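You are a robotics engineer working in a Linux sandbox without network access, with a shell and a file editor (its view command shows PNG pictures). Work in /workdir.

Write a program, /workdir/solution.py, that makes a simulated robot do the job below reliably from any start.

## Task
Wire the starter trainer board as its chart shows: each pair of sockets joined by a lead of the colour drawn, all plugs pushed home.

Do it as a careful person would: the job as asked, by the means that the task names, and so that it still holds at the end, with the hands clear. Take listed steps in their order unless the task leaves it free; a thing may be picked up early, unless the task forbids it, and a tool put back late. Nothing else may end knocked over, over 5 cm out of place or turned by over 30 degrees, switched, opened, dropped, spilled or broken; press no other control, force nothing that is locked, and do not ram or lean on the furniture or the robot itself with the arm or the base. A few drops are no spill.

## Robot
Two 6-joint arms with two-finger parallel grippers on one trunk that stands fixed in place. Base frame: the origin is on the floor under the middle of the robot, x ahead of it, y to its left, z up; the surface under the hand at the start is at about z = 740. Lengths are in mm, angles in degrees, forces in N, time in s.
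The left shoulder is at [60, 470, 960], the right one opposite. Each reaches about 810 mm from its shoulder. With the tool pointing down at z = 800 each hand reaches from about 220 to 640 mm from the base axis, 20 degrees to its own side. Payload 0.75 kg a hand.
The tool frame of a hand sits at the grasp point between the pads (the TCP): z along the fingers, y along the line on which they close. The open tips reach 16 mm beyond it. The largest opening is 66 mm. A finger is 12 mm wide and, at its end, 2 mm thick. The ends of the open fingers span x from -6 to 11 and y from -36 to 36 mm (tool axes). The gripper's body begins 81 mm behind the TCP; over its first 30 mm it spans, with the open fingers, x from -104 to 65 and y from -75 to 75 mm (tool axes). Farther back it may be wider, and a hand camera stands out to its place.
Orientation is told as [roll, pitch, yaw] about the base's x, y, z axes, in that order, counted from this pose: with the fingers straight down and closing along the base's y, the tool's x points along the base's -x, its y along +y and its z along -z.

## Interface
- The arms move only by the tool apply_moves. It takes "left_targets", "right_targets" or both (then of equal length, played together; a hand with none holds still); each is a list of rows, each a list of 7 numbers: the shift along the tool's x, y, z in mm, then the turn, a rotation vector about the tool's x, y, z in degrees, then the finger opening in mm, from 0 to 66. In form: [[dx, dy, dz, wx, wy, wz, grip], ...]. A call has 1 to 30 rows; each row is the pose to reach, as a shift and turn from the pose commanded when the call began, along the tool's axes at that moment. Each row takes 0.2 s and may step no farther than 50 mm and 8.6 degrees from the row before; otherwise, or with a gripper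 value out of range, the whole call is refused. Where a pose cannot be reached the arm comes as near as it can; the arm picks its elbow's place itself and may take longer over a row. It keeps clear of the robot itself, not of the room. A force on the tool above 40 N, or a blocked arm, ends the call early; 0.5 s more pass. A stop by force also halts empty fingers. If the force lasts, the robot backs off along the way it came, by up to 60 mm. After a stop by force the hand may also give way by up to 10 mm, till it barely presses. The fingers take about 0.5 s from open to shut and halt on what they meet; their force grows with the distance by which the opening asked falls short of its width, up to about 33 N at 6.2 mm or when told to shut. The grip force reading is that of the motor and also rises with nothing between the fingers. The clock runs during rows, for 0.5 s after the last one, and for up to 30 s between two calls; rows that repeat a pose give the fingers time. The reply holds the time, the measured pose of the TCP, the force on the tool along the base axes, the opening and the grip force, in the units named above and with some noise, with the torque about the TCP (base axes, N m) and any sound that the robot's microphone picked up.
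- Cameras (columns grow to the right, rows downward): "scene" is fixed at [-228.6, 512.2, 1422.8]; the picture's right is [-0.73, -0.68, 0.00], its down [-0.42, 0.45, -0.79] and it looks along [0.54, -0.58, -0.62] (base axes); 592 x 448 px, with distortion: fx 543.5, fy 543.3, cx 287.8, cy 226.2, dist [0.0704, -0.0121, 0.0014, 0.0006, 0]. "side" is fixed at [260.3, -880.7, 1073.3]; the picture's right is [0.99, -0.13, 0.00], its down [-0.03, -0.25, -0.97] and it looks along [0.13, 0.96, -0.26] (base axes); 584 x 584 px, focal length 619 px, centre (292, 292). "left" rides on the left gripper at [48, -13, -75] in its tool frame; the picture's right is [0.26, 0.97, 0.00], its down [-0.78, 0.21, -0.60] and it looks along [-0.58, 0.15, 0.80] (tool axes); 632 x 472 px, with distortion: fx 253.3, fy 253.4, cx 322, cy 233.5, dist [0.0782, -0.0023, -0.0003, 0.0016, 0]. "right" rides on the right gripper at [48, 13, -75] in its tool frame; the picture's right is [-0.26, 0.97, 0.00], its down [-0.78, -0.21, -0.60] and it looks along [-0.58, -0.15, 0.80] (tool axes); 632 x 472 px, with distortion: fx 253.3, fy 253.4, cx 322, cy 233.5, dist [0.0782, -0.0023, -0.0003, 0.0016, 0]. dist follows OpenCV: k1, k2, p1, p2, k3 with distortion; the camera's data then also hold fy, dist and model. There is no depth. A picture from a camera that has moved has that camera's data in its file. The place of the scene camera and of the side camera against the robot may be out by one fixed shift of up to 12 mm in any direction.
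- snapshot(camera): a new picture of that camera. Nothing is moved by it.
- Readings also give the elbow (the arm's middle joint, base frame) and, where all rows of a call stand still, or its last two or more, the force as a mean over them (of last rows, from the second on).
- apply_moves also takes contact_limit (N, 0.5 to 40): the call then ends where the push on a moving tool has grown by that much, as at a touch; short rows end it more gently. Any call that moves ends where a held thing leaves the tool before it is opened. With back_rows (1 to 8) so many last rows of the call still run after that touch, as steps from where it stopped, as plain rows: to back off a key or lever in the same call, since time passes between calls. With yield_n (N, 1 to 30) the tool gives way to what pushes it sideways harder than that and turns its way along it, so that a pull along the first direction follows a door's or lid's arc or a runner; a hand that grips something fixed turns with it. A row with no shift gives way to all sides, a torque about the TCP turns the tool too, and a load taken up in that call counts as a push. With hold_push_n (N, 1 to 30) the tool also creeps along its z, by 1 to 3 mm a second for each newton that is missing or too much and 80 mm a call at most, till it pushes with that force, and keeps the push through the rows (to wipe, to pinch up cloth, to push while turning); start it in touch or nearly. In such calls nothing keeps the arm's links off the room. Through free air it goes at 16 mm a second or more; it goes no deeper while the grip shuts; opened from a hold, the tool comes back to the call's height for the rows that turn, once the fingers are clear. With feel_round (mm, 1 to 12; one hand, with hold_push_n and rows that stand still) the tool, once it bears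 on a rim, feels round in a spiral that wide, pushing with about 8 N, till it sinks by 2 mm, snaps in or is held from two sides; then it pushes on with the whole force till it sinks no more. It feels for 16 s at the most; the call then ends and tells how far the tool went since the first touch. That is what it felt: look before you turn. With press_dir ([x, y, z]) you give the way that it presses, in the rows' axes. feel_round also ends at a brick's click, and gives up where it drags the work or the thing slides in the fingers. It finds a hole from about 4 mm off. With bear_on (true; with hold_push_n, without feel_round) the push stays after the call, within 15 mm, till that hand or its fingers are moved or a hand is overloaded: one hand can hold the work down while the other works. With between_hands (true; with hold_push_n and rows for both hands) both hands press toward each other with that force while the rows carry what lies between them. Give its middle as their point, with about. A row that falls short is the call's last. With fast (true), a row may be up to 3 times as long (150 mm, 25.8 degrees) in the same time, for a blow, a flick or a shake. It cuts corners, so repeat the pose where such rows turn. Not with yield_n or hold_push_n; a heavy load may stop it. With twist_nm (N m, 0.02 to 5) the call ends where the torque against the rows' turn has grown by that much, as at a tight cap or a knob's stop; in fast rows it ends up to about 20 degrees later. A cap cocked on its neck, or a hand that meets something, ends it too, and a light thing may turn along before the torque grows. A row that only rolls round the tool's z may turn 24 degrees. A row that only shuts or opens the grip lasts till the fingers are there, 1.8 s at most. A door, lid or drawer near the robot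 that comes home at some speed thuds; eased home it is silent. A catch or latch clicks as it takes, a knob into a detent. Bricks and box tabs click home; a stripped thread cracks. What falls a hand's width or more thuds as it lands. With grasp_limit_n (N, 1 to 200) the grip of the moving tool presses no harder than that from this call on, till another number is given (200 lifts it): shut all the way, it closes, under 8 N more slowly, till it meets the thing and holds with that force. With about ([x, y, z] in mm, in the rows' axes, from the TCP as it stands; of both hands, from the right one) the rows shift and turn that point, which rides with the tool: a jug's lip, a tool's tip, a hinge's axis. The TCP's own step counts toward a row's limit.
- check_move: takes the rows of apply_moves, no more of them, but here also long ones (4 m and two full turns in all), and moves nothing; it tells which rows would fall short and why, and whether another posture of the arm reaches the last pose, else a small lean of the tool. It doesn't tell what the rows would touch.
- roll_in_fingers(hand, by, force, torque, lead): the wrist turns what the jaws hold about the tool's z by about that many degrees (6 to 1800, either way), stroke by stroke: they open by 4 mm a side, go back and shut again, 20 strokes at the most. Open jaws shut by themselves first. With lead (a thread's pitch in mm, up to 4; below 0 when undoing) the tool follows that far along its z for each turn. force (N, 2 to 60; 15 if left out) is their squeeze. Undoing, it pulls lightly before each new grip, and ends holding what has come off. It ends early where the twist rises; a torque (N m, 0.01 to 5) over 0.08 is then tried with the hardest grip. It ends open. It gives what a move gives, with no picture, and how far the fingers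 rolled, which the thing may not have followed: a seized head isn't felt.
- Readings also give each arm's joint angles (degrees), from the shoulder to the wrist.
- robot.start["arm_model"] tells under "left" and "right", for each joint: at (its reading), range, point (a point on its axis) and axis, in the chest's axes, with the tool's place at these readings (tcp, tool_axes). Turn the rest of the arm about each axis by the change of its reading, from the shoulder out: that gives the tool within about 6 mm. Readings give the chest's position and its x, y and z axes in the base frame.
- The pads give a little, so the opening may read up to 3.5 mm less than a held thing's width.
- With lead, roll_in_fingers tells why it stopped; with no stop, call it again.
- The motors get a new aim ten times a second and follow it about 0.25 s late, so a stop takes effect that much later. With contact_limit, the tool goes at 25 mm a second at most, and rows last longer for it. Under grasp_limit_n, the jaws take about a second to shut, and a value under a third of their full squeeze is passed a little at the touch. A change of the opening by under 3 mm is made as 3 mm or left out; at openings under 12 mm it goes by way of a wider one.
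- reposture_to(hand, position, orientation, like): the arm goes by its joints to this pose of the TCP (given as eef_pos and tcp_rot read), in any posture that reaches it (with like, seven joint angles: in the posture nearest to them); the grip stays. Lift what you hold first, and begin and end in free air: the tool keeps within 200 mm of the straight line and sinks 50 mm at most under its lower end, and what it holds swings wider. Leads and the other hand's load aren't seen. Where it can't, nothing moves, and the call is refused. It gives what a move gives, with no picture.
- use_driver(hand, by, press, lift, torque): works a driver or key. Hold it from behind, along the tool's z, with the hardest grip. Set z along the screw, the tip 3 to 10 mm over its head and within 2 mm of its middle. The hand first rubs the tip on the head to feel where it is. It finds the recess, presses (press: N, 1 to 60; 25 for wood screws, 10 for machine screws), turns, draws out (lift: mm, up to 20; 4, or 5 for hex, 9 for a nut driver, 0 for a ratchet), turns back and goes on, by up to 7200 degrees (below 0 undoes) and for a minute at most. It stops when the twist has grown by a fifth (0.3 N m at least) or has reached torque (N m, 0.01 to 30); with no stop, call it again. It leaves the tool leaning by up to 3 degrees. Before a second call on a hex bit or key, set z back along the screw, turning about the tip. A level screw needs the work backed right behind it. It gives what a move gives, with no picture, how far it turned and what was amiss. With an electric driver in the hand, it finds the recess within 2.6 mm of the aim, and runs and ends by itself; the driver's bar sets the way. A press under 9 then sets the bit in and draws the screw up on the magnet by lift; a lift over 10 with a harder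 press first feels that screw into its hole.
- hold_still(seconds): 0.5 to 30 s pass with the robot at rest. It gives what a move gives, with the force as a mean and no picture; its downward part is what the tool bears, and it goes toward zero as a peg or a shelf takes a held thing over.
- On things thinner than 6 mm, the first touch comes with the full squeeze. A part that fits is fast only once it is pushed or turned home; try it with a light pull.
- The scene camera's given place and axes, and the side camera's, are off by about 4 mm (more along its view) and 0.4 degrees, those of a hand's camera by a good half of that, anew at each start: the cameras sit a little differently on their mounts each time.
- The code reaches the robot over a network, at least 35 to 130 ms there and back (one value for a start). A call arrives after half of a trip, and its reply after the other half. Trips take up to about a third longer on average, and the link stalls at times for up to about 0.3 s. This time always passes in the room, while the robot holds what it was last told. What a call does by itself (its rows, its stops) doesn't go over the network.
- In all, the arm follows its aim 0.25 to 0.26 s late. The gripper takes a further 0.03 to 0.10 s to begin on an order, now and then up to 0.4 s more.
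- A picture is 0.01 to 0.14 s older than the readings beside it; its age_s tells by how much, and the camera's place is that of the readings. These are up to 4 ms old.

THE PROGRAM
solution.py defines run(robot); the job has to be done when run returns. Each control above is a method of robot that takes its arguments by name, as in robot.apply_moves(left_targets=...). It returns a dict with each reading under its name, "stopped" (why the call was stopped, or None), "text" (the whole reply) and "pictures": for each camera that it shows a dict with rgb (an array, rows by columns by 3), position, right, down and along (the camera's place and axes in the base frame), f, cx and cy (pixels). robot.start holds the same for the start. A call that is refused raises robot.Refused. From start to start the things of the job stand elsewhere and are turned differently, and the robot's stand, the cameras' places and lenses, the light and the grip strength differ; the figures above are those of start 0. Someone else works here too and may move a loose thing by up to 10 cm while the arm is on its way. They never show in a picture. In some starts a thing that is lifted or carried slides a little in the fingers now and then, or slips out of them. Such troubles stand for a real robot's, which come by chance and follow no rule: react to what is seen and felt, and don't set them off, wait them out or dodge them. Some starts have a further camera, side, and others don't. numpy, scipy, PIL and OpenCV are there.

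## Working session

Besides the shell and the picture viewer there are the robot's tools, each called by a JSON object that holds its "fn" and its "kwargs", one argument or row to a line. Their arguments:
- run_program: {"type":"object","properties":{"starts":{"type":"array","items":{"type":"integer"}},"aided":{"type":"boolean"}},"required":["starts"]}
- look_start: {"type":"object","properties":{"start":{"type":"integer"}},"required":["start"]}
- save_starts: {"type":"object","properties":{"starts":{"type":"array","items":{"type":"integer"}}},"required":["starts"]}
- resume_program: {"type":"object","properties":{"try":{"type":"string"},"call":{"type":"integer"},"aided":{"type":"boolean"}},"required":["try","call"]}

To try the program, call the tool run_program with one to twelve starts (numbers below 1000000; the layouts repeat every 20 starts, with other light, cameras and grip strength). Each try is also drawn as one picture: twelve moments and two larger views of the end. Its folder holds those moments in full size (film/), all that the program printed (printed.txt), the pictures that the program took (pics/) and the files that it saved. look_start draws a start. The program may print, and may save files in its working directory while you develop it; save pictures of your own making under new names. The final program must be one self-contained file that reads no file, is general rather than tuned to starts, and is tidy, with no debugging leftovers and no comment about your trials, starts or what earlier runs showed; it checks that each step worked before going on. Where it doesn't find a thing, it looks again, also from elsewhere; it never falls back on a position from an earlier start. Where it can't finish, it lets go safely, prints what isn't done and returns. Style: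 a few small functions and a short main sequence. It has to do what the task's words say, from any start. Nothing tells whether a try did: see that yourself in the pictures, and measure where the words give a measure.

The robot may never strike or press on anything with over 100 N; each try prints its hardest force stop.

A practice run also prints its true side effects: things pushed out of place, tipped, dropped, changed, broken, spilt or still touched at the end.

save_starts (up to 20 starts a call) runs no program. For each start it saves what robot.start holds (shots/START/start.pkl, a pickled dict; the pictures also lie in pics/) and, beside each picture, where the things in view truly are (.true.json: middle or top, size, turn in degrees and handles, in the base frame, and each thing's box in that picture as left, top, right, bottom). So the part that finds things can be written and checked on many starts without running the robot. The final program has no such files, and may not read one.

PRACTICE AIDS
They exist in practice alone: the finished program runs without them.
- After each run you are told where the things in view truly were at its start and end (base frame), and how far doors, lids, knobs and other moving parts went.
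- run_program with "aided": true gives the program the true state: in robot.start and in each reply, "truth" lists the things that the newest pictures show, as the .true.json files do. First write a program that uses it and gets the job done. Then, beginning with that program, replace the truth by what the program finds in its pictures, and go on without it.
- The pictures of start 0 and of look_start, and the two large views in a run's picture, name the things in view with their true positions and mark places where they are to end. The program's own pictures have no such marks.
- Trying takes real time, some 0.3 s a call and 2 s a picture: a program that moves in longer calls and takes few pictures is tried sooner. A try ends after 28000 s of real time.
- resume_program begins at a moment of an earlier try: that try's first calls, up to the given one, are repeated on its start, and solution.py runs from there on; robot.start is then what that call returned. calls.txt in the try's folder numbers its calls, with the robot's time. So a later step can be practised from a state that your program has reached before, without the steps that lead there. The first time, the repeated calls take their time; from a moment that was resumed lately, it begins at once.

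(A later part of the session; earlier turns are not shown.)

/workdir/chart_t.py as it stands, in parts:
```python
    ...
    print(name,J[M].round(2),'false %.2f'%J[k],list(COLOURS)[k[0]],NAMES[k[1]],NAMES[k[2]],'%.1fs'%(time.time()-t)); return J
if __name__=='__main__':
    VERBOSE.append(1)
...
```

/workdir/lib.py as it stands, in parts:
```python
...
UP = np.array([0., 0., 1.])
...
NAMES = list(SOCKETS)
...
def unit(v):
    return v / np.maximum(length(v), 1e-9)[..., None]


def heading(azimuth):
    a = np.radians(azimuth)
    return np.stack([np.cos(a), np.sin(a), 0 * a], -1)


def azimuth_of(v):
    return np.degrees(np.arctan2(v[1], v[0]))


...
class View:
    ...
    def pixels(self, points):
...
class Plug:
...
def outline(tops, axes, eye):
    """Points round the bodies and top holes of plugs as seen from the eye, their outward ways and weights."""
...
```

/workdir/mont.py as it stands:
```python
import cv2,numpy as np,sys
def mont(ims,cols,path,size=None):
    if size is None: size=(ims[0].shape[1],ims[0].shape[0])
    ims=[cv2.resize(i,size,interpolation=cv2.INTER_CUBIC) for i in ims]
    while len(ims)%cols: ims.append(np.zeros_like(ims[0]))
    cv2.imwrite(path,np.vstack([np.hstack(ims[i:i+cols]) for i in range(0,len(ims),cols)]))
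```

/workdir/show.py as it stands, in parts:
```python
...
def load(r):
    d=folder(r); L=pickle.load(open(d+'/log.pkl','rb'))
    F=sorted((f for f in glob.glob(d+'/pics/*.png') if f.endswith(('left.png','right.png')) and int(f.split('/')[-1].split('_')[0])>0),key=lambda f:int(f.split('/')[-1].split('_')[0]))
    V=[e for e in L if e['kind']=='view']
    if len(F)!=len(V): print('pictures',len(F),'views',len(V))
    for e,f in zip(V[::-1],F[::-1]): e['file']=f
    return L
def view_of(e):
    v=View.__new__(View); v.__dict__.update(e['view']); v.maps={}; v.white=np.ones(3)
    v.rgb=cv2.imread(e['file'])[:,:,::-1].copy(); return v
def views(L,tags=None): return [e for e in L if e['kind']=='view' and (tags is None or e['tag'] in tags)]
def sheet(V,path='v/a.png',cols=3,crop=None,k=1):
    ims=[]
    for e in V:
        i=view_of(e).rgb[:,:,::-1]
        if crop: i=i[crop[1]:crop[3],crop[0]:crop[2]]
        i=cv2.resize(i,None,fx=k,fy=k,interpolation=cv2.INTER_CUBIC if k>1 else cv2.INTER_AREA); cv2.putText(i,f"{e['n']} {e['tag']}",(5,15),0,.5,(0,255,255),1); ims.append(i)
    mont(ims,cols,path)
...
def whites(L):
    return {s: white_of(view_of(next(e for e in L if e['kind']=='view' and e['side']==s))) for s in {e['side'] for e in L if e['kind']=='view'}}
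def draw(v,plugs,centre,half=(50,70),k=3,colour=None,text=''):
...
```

```bash
cd /workdir && for s in 303 307 319; do tail -3 runs/019_start$s/trace.txt | cut -c1-200; ls runs/019_start$s; done; sed -n '198,206p' runs/019_start314/calls.txt | cut -c1-200; python - <<'EOF'
from show import *
for r in ('19_314','19_316'):
    L=load(r)
    lo,hi=(186,224) if r=='19_314' else (177,223)
    V=[e for e in views(L) if lo<=e['n']<=hi]
    print([(e['n'],e['tag']) for e in V])
    sheet(V[:6],f'v/{r}.png',cols=3)
    for e in L:
        if e['kind']=='move' and lo+8<=e['n']<=lo+20: print(e['n'],e['tag'],len(e['aims']),e['pose'][0],e['force'],e['width'],e['q'])
EOF
```

```text
[522 740s] held 10.5 [-0.38  0.55 -0.68] tip [ 9.64  1.96 44.19] [-1.11  0.04  0.19] score 0.41
[527 746s] settle 4 [ 0.13  0.46 -0.54]
[529 748s] hop 2 ring [-0.01 -0.27  0.  ] pushed [ 0.47 -0.41 -3.09]
pics
printed.txt
solution.py
trace.txt
[485 711s] closed 10.4 [-0.09 -0.37 -1.29]
[488 716s] held 10.4 [ 0.27 -0.22 -1.04] tip [11.    0.59 43.69] [-0.37  0.59  0.45] score 0.44
[494 723s] settle 5 [ 0.49 -0.28 -0.41]
pics
printed.txt
solution.py
trace.txt
[468 707s] push t18 [  0.03   0.98 -17.38] [12.9, -20.1, 10.7] 25.7 True
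[469 710s] push t20 [ -0.47   2.85 -21.67] [12.3, -17.9, 12.7] 25.7 True
[469 710s] SNAP
pics
printed.txt
solution.py
trace.txt
198 297.9 s apply_moves
199 299.1 s apply_moves
200 301.3 s apply_moves
201 302.1 s reposture_to
202 303.1 s apply_moves
203 304.3 s apply_moves
204 305.9 s apply_moves
205 307.1 s apply_moves
206 309.2 s apply_moves
[(191, 'take'), (194, 'take'), (207, 'take'), (211, 'take'), (217, 'take'), (223, 'take')]
195 fly 5 [ 434.08 -223.48  792.55] [1.9, 1.3, 5.1] 24.5 [ 27.58  28.04 106.69  21.33  34.57 -61.92]
196 take 2 [ 433.48 -223.68  791.67] [1.0, 1.2, 3.8] 24.5 [ 27.63  28.08 106.82  21.23  34.41 -61.72]
197 take 2 [ 433.87 -224.79  791.06] [-2.4, -0.5, 4.0] 24.5 [ 27.45  28.16 106.82  21.38  34.44 -61.94]
198 take 2 [ 435.12 -223.65  791.25] [0.5, 0.3, 3.9] 24.5 [ 27.45  28.21 106.8   21.8   34.02 -61.81]
199 take 2 [ 432.   -222.24  790.12] [-3.9, 1.2, 6.3] 10.4 [ 27.69  28.27 106.94  22.15  34.29 -61.73]
201 take 12 [ 435.3  -231.85  824.31] [-0.6, -0.1, 2.6] 10.4 [ 26.84  24.29 104.88  17.28  41.77 -57.44]
202 let_go 2 [ 435.12 -232.66  823.52] [1.7, 0.1, 1.7] 10.4 [ 26.81  24.37 104.9   17.09  41.82 -57.44]
203 let_go 2 [ 434.92 -233.04  822.94] [-1.0, -1.6, 2.5] 20.5 [ 26.83  24.38 105.    16.93  41.7  -57.42]
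204 rise 5 [ 431.37 -236.2   843.13] [-0.5, -0.3, -7.6] 20.5 [ 26.79  22.07 103.85  15.25  46.65 -55.46]
205 rise 3 [ 428.27 -239.16  874.99] [-0.7, -0.1, -7.0] 20.5 [ 26.79  18.72 101.84  13.59  53.14 -53.43]
206 fly 7 [ 449.11 -205.2   875.79] [-11.9, -8.4, -0.7] 24.5 [34.   36.45 71.42 -0.08 83.83 -9.64]
[(182, 'take'), (185, 'take'), (199, 'take'), (203, 'take'), (209, 'take'), (216, 'take'), (222, 'take')]
186 fly 5 [ 432.54 -223.98  790.65] [3.0, 1.1, 4.2] 24.3 [ 27.48  28.16 106.78  22.79  34.32 -62.59]
187 take 2 [ 431.14 -224.98  789.86] [3.1, 2.0, 2.5] 24.3 [ 27.45  28.09 107.1   22.86  34.23 -62.74]
188 take 2 [ 431.83 -226.59  789.47] [-1.4, 0.8, 3.9] 24.3 [ 27.18  28.2  106.97  22.89  34.51 -63.21]
189 take 2 [ 433.38 -224.98  789.83] [2.1, 0.2, 3.2] 24.3 [ 27.18  28.21 107.02  23.6   33.87 -63.04]
190 take 2 [ 432.5  -225.12  789.64] [-0.1, 0.3, 1.8] 24.3 [ 27.27  28.18 107.07  23.33  33.98 -62.64]
191 take 2 [ 430.47 -224.25  789.25] [0.4, 1.5, 2.4] 10.6 [ 27.35  28.21 107.13  23.75  34.29 -62.84]
193 take 12 [ 432.18 -237.91  815.19] [0.4, -0.3, 3.3] 10.4 [ 25.99  25.22 105.32  19.31  41.53 -58.73]
194 let_go 2 [ 432.19 -238.42  814.89] [1.5, 2.1, 4.6] 10.4 [ 25.96  25.25 105.32  19.2   41.56 -58.68]
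195 let_go 2 [ 431.71 -239.72  813.71] [4.8, 0.8, 3.3] 20.3 [ 25.95  25.24 105.58  18.91  41.31 -58.71]
196 rise 5 [ 426.74 -244.55  832.63] [-1.6, -2.0, -6.9] 20.3 [ 25.92  22.65 105.22  16.84  45.5  -56.35]
197 rise 4 [ 422.36 -248.8   873.37] [-1.9, -0.3, -6.8] 20.3 [ 25.94  18.24 102.86  14.42  53.68 -53.19]
```

View /workdir/v/19_314.png

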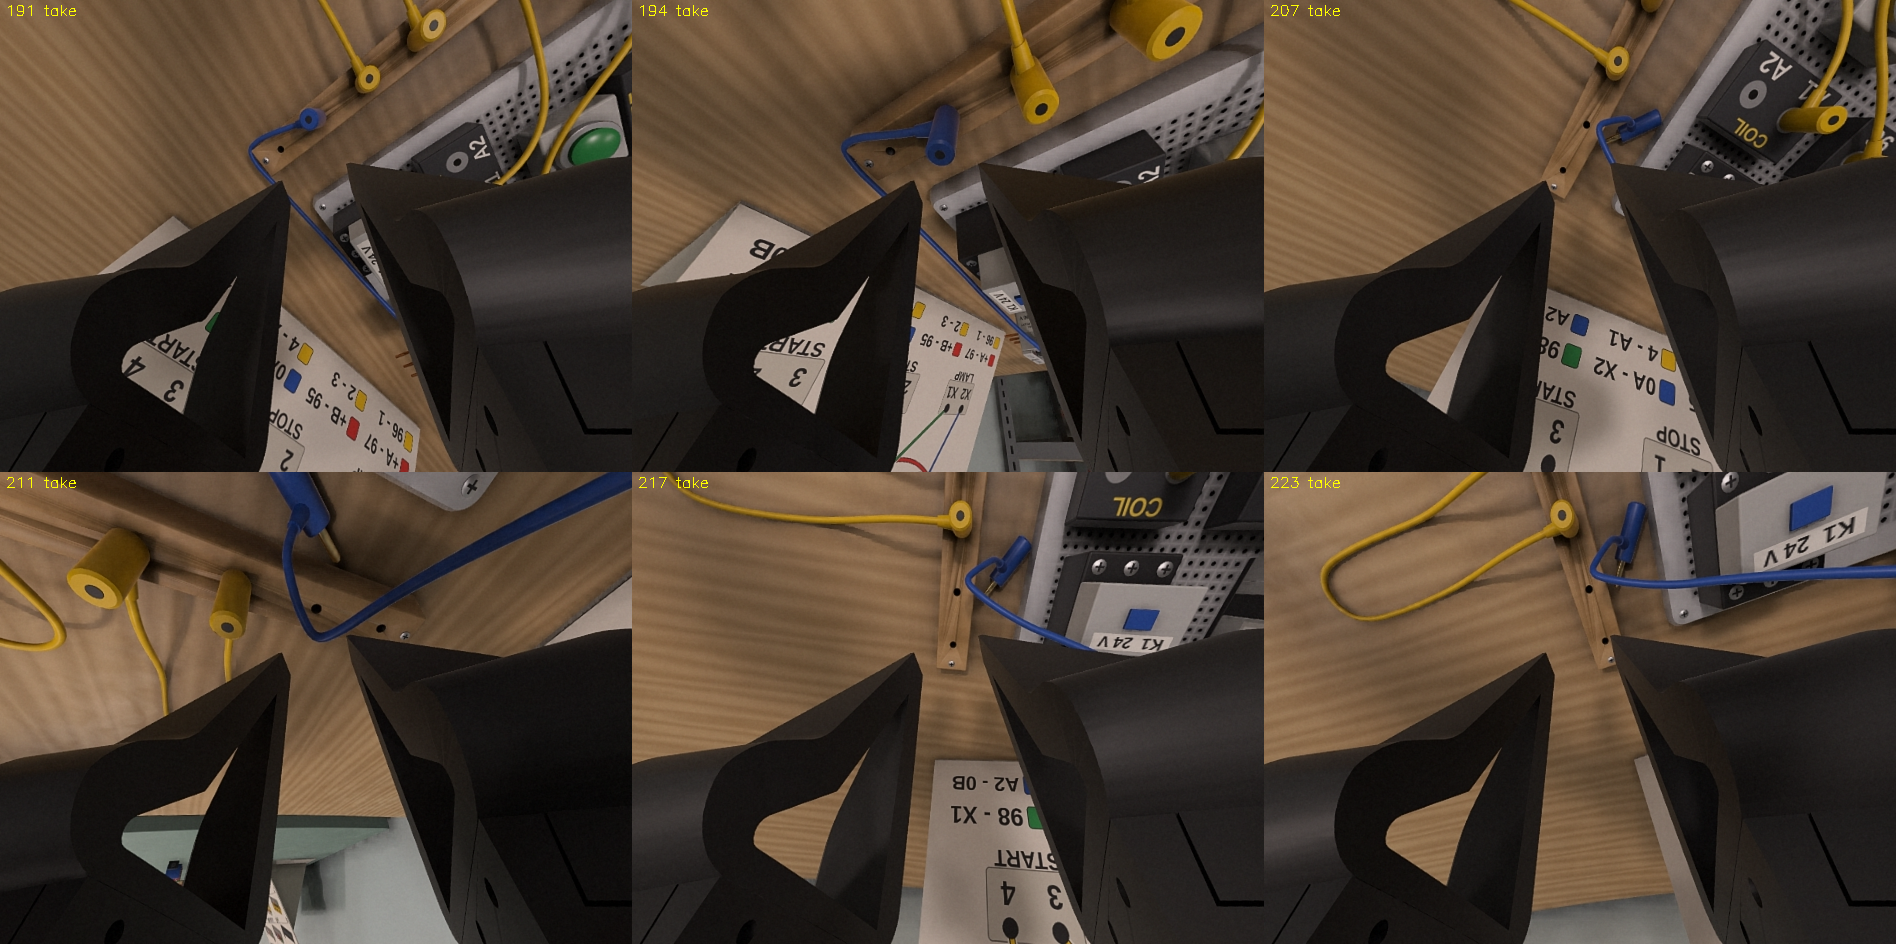

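```bash
cd /workdir && dmesg 2>/dev/null | tail -5; cat /sys/fs/cgroup/memory.events 2>/dev/null; cat src/x4.py; echo ------; cat src/x3.py | head -40; python - <<'EOF'
from show import *
import glob
for d in sorted(glob.glob('runs/01[89]_*/log.pkl')):
    L=pickle.load(open(d,'rb'))
    k=[i for i,e in enumerate(L) if e['kind']=='trace' and e['args'][:2]==['====','A2']][0]
    T=[e for e in L[k:k+40]]
    loc=[e['args'] for e in T if e['kind']=='trace' and e['args'][0]=='locate'][:2]
    cl=[e['args'] for e in T if e['kind']=='trace' and e['args'][0]=='closed'][0]
    off=[e['args'] for e in T if e['kind']=='trace' and e['args'][0]=='offset']
    held=[e['args'] for e in T if e['kind']=='trace' and e['args'][0]=='held'][:1]
    print(d[5:17],off,loc[0][2],loc[1][2],loc[1][4],'closed',cl[2],held and held[0][5])
EOF
```

```text
def run(robot):
    global SPY
    SPY = Spy(robot)
    bench = Bench(SPY)
    left, right = bench.arms
    park(left)
    for arm in (right, left):
        for p, az, lean in (([440, 0, 950], 180, 58), ([400, 30, 980], 170, 48)):
            pose = (np.array(p) * [1., arm.sign, 1], hand_axes(az * arm.sign, lean))
            ok = arm.reaches(pose)
            trace('chart', arm.side, p, ok)
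            if ok:
                arm.fly(pose)
                arm.look()
        if arm is right:
            park(arm)
    pickle.dump(LOG, open('log.pkl', 'wb'))
------

COUNT = [0]
def wobble(arm, at, R, socket, push, tilt, twist):
    p = at + UP * (arm.pose[0][2] - at[2] - 1.5)
    turns = [turn(heading(a) * tilt + UP * twist * np.sin(np.radians(a))) for a in range(0, 360, 45)] + [np.eye(3)]
    arm.move(*[(socket + W @ (p - socket), W @ R) for W in turns], push=push)

def snapped(arm, at, what, push):
    trace('push', what + str(push), arm.pose[0] - at, arm.reply[arm.side + '_force'])
    return 'snap' in arm.reply['text']

def plain(arm, at, R, pushes, what='p'):
    for push in pushes:
        arm.move((at + UP * (arm.pose[0][2] - at[2] - 1.5), R), speed=5, push=push)
        if snapped(arm, at, what, push):
            return True

def push_home(arm, at, R, socket):
    if plain(arm, at, R, (12, 17)):
        return True
    COUNT[0] += 1
    variant = (COUNT[0] + int(arm.robot.start['left_eef_pos'][0] * 10)) % 4
    if variant < 2:
        for push in (18, 20, 23, 26):
            wobble(arm, at, R, socket, push, *[(1.5, 0), (0, 12)][variant])
            if snapped(arm, at, 'wt'[variant], push):
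                return True
    if variant == 2:
        arm.move(arm.pose)
        arm.set_grip(16)
        arm.set_grip(0)
        return plain(arm, arm.pose[0] * [1, 1, 0] + at * UP, arm.pose[1], (16, 20, 24, 28), 'r')

def press_top(arm, plug, azimuth):
    nib = UP * 16
    for lean in (0, 5, 10, 15):
        R = hand_axes(azimuth, lean)
        at = plug.top - R @ nib
        if arm.reaches((at + UP * 20, R), (at - UP * 5, R)):
            break
018_start200 [['offset']] [-0.   -0.03  1.  ] [ 0.05 -0.09  0.99] [-1.26  1.64 -0.24] closed [-2.38  2.06 -4.44] [-4.62 -0.4   1.36]
018_start201 [['offset']] [-0.   -0.05  1.  ] [ 0.06 -0.12  0.99] [-1.89  1.95 -0.37] closed [-2.4   1.99 -1.61] [-2.98  0.56  0.67]
018_start202 [['offset']] [-0.02 -0.05  1.  ] [ 0.03 -0.12  0.99] [-1.13  1.88 -0.44] closed [-2.81  2.29 -1.84] [-1.21  0.82  1.02]
018_start203 [['offset']] [ 0.01 -0.05  1.  ] [ 0.07 -0.11  0.99] [-0.6   2.76 -0.17] closed [-2.46  1.4  -1.66] [-3.05  0.36  0.67]
018_start205 [['offset']] [-0.03 -0.09  1.  ] [ 0.01 -0.07  1.  ] [-1.05 -0.5  -0.3 ] closed [0.15 0.49 0.22] [-0.89 -0.33  0.41]
018_start206 [['offset']] [-0.05 -0.09  0.99] [-0.01 -0.08  1.  ] [-0.42 -0.76 -0.21] closed [-0.09  0.84 -0.11] [-0.62 -0.66  0.01]
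018_start208 [['offset'], ['offset']] [-0.06 -0.04  1.  ] [-0.05 -0.05  1.  ] [ 0.59  0.15 -0.47] closed [0.25 0.65 0.38] [0.67 1.5  0.  ]
018_start209 [['offset']] [-0.01 -0.04  1.  ] [ 0.06 -0.12  0.99] [-1.96  2.83 -0.35] closed [-2.09  0.77 -1.52] [-1.82  0.35  0.63]
018_start212 [['offset']] [-0.01 -0.04  1.  ] [ 0.05 -0.12  0.99] [-1.42  2.72 -0.32] closed [-2.87  1.15 -2.66] [-2.47  0.28  0.94]
018_start213 [['offset']] [ 0.02 -0.08  1.  ] [ 0.07 -0.13  0.99] [-1.18  1.79 -0.29] closed [-1.67  0.1  -2.07] [-1.77  0.56  0.99]
018_start218 [['offset']] [-0.04 -0.04  1.  ] [ 0.04 -0.1   0.99] [-2.33  1.06 -0.41] closed [-2.46  0.69 -1.36] [-4.15  0.72  1.6 ]
019_start302 [['offset']] [ 0.   -0.05  1.  ] [ 0.06 -0.1   0.99] [-1.1   1.96 -0.37] closed [-2.4   1.38  0.27] [-2.35  0.32  0.82]
019_start304 [['offset']] [ 0.01 -0.05  1.  ] [ 0.07 -0.12  0.99] [-0.45  2.55 -0.19] closed [-2.16  1.42 -0.35] [-1.04  0.53  0.27]
019_start310 [['offset']] [-0.04 -0.04  1.  ] [-0.07 -0.08  0.99] [ 0.67 -0.52 -0.25] closed [ 1.2  -0.78 -0.53] [-0.35 -0.55 -0.01]
019_start311 [['offset']] [-0.01 -0.06  1.  ] [ 0.03 -0.12  0.99] [-0.51  2.49 -0.35] closed [-1.42  1.91 -0.61] [-0.7   0.72  0.28]
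019_start312 [['offset']] [ 0.   -0.03  1.  ] [ 0.05 -0.1   0.99] [-1.21  2.04 -0.15] closed [-2.29  1.36 -1.38] [-3.13  0.7   0.97]
019_start314 [['offset'], ['offset'], ['offset']] [-0.04 -0.01  1.  ] [ 0.03 -0.08  1.  ] [-2.66  1.49 -0.28] closed [-2.78  2.13 -1.54] []
019_start315 [['offset']] [-0.03 -0.03  1.  ] [ 0.04 -0.13  0.99] [-3.85  1.85 -0.61] closed [-2.18  1.77 -2.32] [-2.96  0.74  1.08]
019_start316 [['offset'], ['offset'], ['offset']] [-0.01 -0.02  1.  ] [ 0.05 -0.1   0.99] [-2.08  2.24 -0.27] closed [-2.39  1.72 -2.31] []
019_start317 [['offset']] [-0.06 -0.06  1.  ] [-0.01 -0.06  1.  ] [-1.06  0.83 -0.42] closed [-0.33  0.75 -0.01] [0.21 0.11 0.28]
```

```bash
cd /workdir && cat > lifts.py <<'EOF'
from show import *
import glob,collections
def lifts(pattern):
    out=collections.defaultdict(list)
    for d in sorted(glob.glob(pattern+'/log.pkl')):
        L=pickle.load(open(d,'rb'))
        for i,e in enumerate(L):
            if e['kind']!='trace': continue
            a=e['args']
            if a[0]=='====': name=a[1]; loc=[]
            if a[0]=='locate': loc.append(a)
            if a[0]=='closed' and len(loc)>=2:
                mv=[x for x in L[i-3:i] if x['kind']=='move']; R=mv[-1]['pose'][1]
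                nxt=[x for x in L[i:i+3] if x['kind']=='move'][0]
                held=[x['args'] for x in L[i:i+12] if x['kind']=='trace' and x['args'][0]=='held']
                y=unit(R[:,1]*[1,1,0]); x=np.cross(UP,y)
                az=round(azimuth_of(x)/30)*30
                h=lambda v:[v@x,v@y]
                shift=mv[-1]['pose'][0]-mv[-2]['pose'][0]
                out[name,az].append([*h(loc[-2][2]*57),*h(loc[-1][2]*57),*h(loc[-1][4]),*h(shift),a[2][2],*(held[0][5][:2] if held else [np.nan]*2)])
    return out
if __name__=='__main__':
    out=lifts(sys.argv[1])
    print('socket az n | tilt1 x y | tilt2 x y | foot x y | shift x y | dz | tip x y')
    for k in sorted(out,key=lambda k:(NAMES.index(k[0]),k[1])):
        v=np.array(out[k]); print('%-3s %4d %2d'%(*k,len(v)),' '.join('%5.1f'%m for m in np.nanmean(v,0)),' | sd',' '.join('%3.1f'%m for m in np.nanstd(v,0)))
EOF
python lifts.py 'runs/01[789]_*' 2>/dev/null; python - <<'EOF'
from show import *
ims=[]
for r in ('19_314','19_316','19_315','19_317','19_310','18_218'):
    L=load(r); W=whites(L)
    k=[i for i,e in enumerate(L) if e['kind']=='trace' and e['args'][:2]==['====','A2']][0]
    V=[e for e in L[k:] if e['kind']=='view'][:2]; loc=[e['args'] for e in L[k:] if e['kind']=='trace' and e['args'][0]=='locate'][:2]
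    v=view_of(V[1]); v.white=W['right']
    P=[Plug('blue',a[1],a[2],heading(-18)) for a in loc]
    ims+=[draw(v,P,P[1].top-UP*15,(40,50),4,text=r),draw(v,P[1:],P[1].top-UP*15,(40,50),4,colour='blue')]
mont(ims,6,'v/a.png')
EOF
```

```text
socket az n | tilt1 x y | tilt2 x y | foot x y | shift x y | dz | tip x y
1    -60 16  -1.3   0.7   0.1   0.1  -0.5   0.5  -0.0  -0.1  -3.2   0.3  -0.1  | sd 1.2 1.3 0.4 0.5 0.7 0.7 0.3 0.4 2.3 0.4 0.4
1    -30 11  -1.7  -0.5  -0.2   0.2  -0.5  -0.3   0.0  -0.0  -1.1   0.2  -0.3  | sd 0.4 0.5 0.3 0.4 0.3 0.4 0.2 0.5 0.7 0.3 0.3
96   -90 27  -4.4  -3.9  -5.2  -3.9   0.2   0.1   0.1   0.3  -1.8   0.7  -0.0  | sd 0.5 0.5 0.3 0.5 0.4 0.5 0.2 0.5 1.5 0.6 0.4
4   -150 25   0.2   1.5   0.2  -0.2   0.2   1.0   0.1  -0.0  -0.5   1.9   0.3  | sd 0.4 0.4 0.3 0.3 0.4 0.6 0.3 0.3 1.0 2.1 0.8
4   -120  2  -0.2   1.6   0.4  -0.1  -0.2   0.3   0.1   0.1  -0.4   3.7  -0.5  | sd 0.4 0.5 0.1 0.2 0.1 0.4 0.2 0.2 0.1 2.0 0.1
A1   -90 27   0.1   0.3  -0.0   0.1   0.2   0.2   0.2   0.1  -1.0   0.5  -0.1  | sd 0.5 0.5 0.5 0.3 0.5 0.6 0.4 0.4 1.0 0.6 0.3
0B  -150 20   3.0   0.7   3.4   1.5   0.2  -0.1   0.0  -0.2  -1.1  -0.1  -0.1  | sd 0.7 1.4 0.8 0.6 0.6 0.8 0.4 0.5 1.0 1.1 0.6
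0B   180  7   2.7  -1.2   2.9   0.2  -0.8  -0.8  -0.1  -0.5  -0.4   1.1  -0.1  | sd 0.6 1.5 0.7 0.4 0.7 0.9 0.4 0.3 1.1 0.4 0.3
A2  -120 14   2.5  -0.1   5.3  -4.7  -1.3   2.3  -0.6   2.5  -2.0  -2.4   0.4  | sd 0.8 1.4 0.8 0.9 0.6 0.8 0.4 0.8 1.4 1.3 0.4
A2   -90  4   2.2  -0.0   4.8  -4.2  -2.0   1.9  -0.6   2.6  -1.7  -3.5   0.3  | sd 0.4 0.9 0.8 0.6 0.4 0.4 0.3 0.8 0.6 1.0 0.3
A2   -60  1   0.6   2.5   2.7   1.0  -1.8   0.4  -0.2   0.0  -1.6   1.6   0.1  | sd 0.0 0.0 0.0 0.0 0.0 0.0 0.0 0.0 0.0 0.0 0.0
A2   120  8  -1.9  -4.0  -2.6  -2.7   0.4  -0.4   0.1  -0.1  -0.7  -0.2   0.2  | sd 1.5 0.8 1.1 2.2 1.0 0.6 0.4 0.7 1.0 0.6 0.8
3   -150 25   0.3   1.5   0.3  -0.2   0.3   1.0  -0.0  -0.1  -1.1  -0.4   0.4  | sd 0.4 0.4 0.2 0.2 0.5 0.6 0.5 0.3 1.4 0.5 0.4
3   -120  2   1.7  -0.5  -0.5  -0.6  -0.2  -0.8  -0.6  -0.5  -0.2  -0.3   0.0  | sd 1.5 1.5 0.1 0.3 0.5 0.5 0.2 0.1 0.4 0.3 0.3
2   -120 27   0.4   0.1   0.1  -0.2   0.3   0.3   0.1  -0.1  -1.0  -0.2   0.3  | sd 0.4 0.4 0.6 0.4 0.5 0.5 0.3 0.4 0.9 1.3 0.4
97    30 16  -0.7  -1.6  -0.4   0.8  -0.1  -1.2  -0.1  -0.4  -0.9   0.3  -0.1  | sd 0.8 1.7 0.4 0.5 0.4 0.8 0.3 0.4 0.8 0.5 0.3
97    60 11  -0.4  -2.1  -0.3   0.4   0.0  -1.4   0.1  -0.5  -1.4   0.2   0.1  | sd 0.9 0.9 0.5 0.5 0.6 0.5 0.3 0.6 1.0 0.5 0.5
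+A   150 27   2.5  -4.2   1.4  -6.0   0.2   1.2   0.0   0.5  -1.4   0.0   0.2  | sd 0.5 0.7 0.6 0.6 0.4 0.6 0.2 0.5 0.9 0.5 0.4
95    30  5  -0.9   0.4  -0.4   0.8  -0.2  -0.2   0.0   0.0  -0.2   0.1   0.4  | sd 0.3 0.6 0.5 0.4 0.3 0.5 0.1 0.3 0.6 0.5 0.2
95    60 22  -0.9  -0.2  -0.1   0.8  -0.1  -0.5   0.1  -0.1  -0.6   0.0   0.2  | sd 0.8 1.0 0.4 0.3 0.5 0.6 0.2 0.4 0.6 0.6 0.5
+B    90 25   3.3   4.1   2.8   3.5  -0.1   0.3   0.1   0.1  -0.7  -0.2   0.3  | sd 0.4 0.5 0.4 0.3 0.3 0.4 0.2 0.4 0.8 0.7 0.4
+B   120  2   2.4   5.2   1.9   4.1   0.0   0.9  -0.4   0.4  -0.8  -0.6   0.1  | sd 1.4 0.1 1.8 0.1 0.1 0.0 0.2 0.3 0.2 0.1 0.0
X2   150 27   1.9  -1.6   2.2  -1.8   0.1   0.2  -0.0  -0.1  -0.3   0.2  -0.7  | sd 1.2 0.7 0.6 0.3 0.6 0.6 0.3 0.5 0.8 0.4 0.4
0A    90  6   0.3  -1.0   0.6   0.9  -0.4  -0.7   0.2  -0.2  -0.2   0.1   0.8  | sd 0.4 0.5 0.9 0.5 0.4 0.3 0.4 0.5 1.4 0.6 0.4
0A   120 21   0.1  -0.9   1.1   0.7  -0.5  -0.8  -0.0  -0.2  -0.9   0.4   0.7  | sd 0.6 0.6 0.8 0.2 0.5 0.5 0.2 0.3 0.9 0.6 0.5
X1   150 27   2.5  -1.4   2.6  -2.5   0.1   0.5  -0.1  -0.1  -0.3   0.1   0.5  | sd 1.1 0.8 0.6 0.4 0.6 0.7 0.4 0.3 1.4 0.7 0.5
98  -150 27   1.0   2.4   0.5   2.2   0.3   0.1   0.4  -0.8  -1.3   1.2  -0.3  | sd 0.5 0.5 0.3 0.3 0.6 0.5 0.5 0.5 1.0 0.4 0.4
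```

View /workdir/v/a.png

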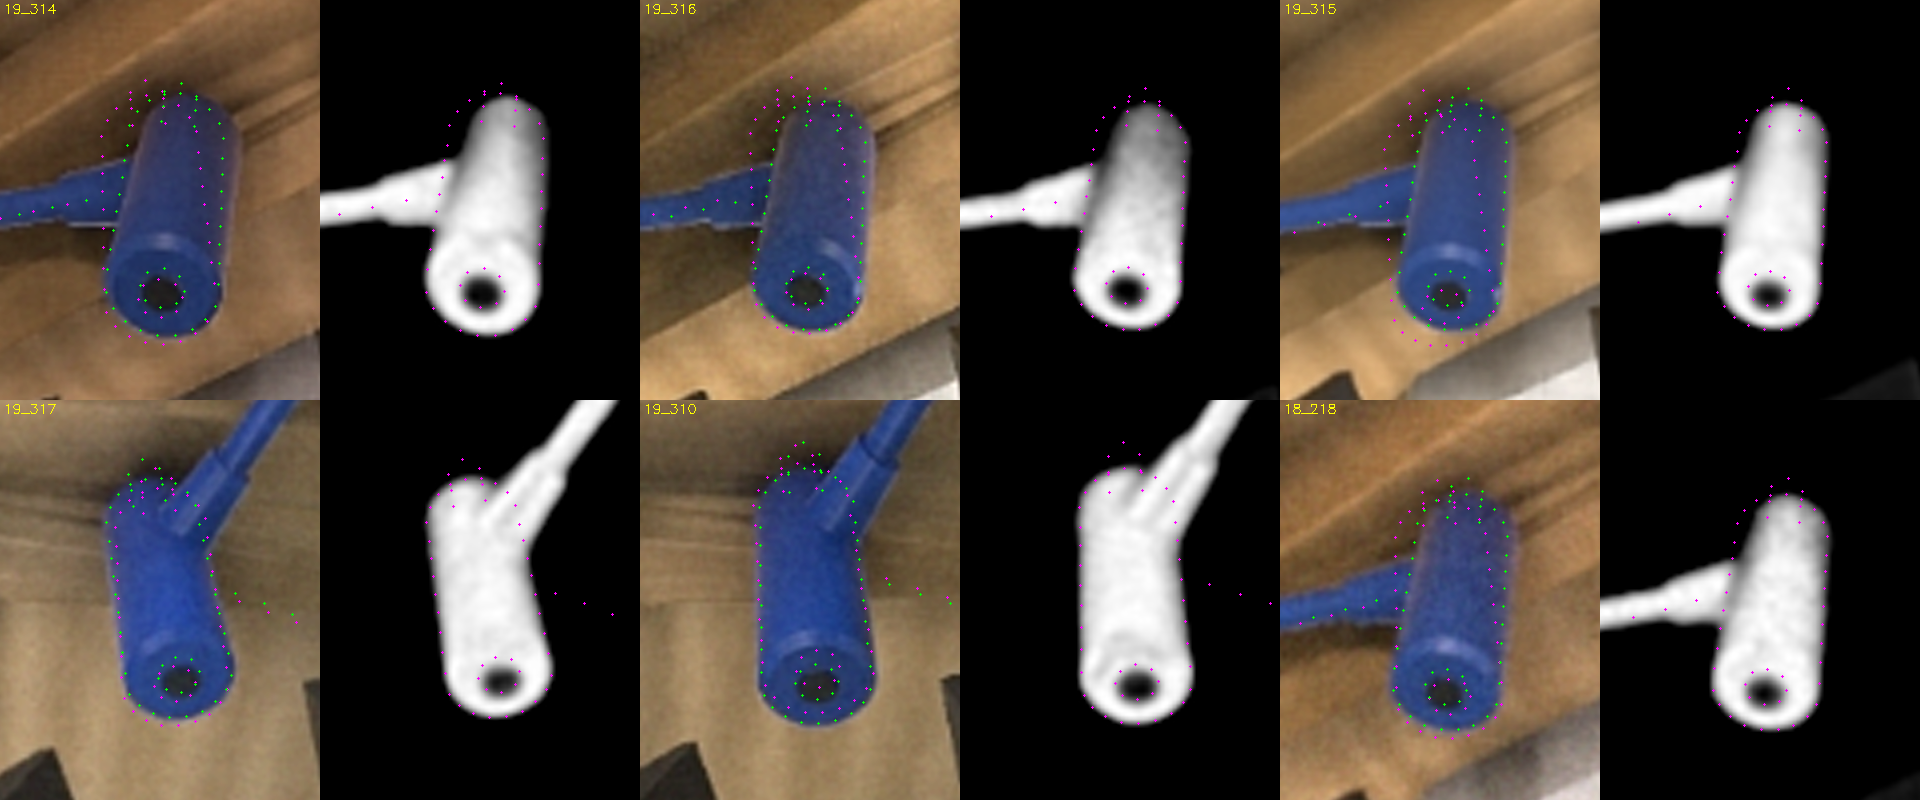

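```bash
cd /workdir && python - <<'EOF'
from show import *
ims=[]
for r in ('19_314','19_316','19_315','18_218'):
    L=load(r); W=whites(L)
    k=[i for i,e in enumerate(L) if e['kind']=='trace' and e['args'][:2]==['====','A2']][0]
    V=[e for e in L[k:] if e['kind']=='view'][:2]; loc=[e['args'] for e in L[k:] if e['kind']=='trace' and e['args'][0]=='locate'][:2]
    later=[]
    for nm in ('3','2'):
        j=[i for i,e in enumerate(L) if e['kind']=='trace' and e['args'][:2]==['====',nm]][0]
        later.append([e['args'] for e in L[j:] if e['kind']=='trace' and e['args'][0]=='locate'][1])
    P=[Plug('blue',loc[0][1],loc[0][2],heading(-18))]+[Plug('yellow',a[1],a[2],heading(-90)) for a in later]
    for e in V:
        v=view_of(e); v.white=W['right']
        print(r,e['n'],e['view']['q'],e['pose'][0])
        im=np.clip(v.rgb[:,:,::-1]*1.3,0,255).astype(np.uint8); im=cv2.resize(im,None,fx=2,fy=2,interpolation=cv2.INTER_CUBIC)
        for p in P:
            for u in v.pixels(outline(p.top[None],p.axis[None],v.pos)[0][0])*2: cv2.circle(im,tuple(int(a) for a in u),1,(255,0,255),-1)
        ims.append(im[:480,380:1260])
mont([ims[0],ims[1],ims[2],ims[3],ims[5],ims[7]],2,'v/a.png')
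EOF
```

```text
19_314 191 [ 36.74  33.64  75.08  -3.45  80.42 -30.7 ] [ 440.92 -197.49  881.62]
19_314 194 [ 27.83  24.36 105.56  19.41  39.38 -59.12] [ 433.5  -221.    822.87]
19_316 182 [ 37.26  33.27  75.75  -3.33  78.67 -30.54] [ 438.97 -196.75  881.19]
19_316 185 [ 27.38  24.29 105.81  21.02  39.14 -60.46] [ 432.56 -223.69  822.07]
19_315 218 [ 37.21  32.62  76.31  -2.84  78.85 -26.49] [ 441.73 -199.31  881.78]
19_315 221 [ 27.31  22.88 108.55  23.05  35.49 -55.55] [ 433.3  -226.89  820.92]
18_218 192 [ 35.46  33.17  75.86   0.27  79.98 -31.56] [ 443.69 -203.59  880.9 ]
18_218 195 [ 26.23  23.71 107.25  25.44  37.3  -59.46] [ 436.53 -225.98  821.42]
```

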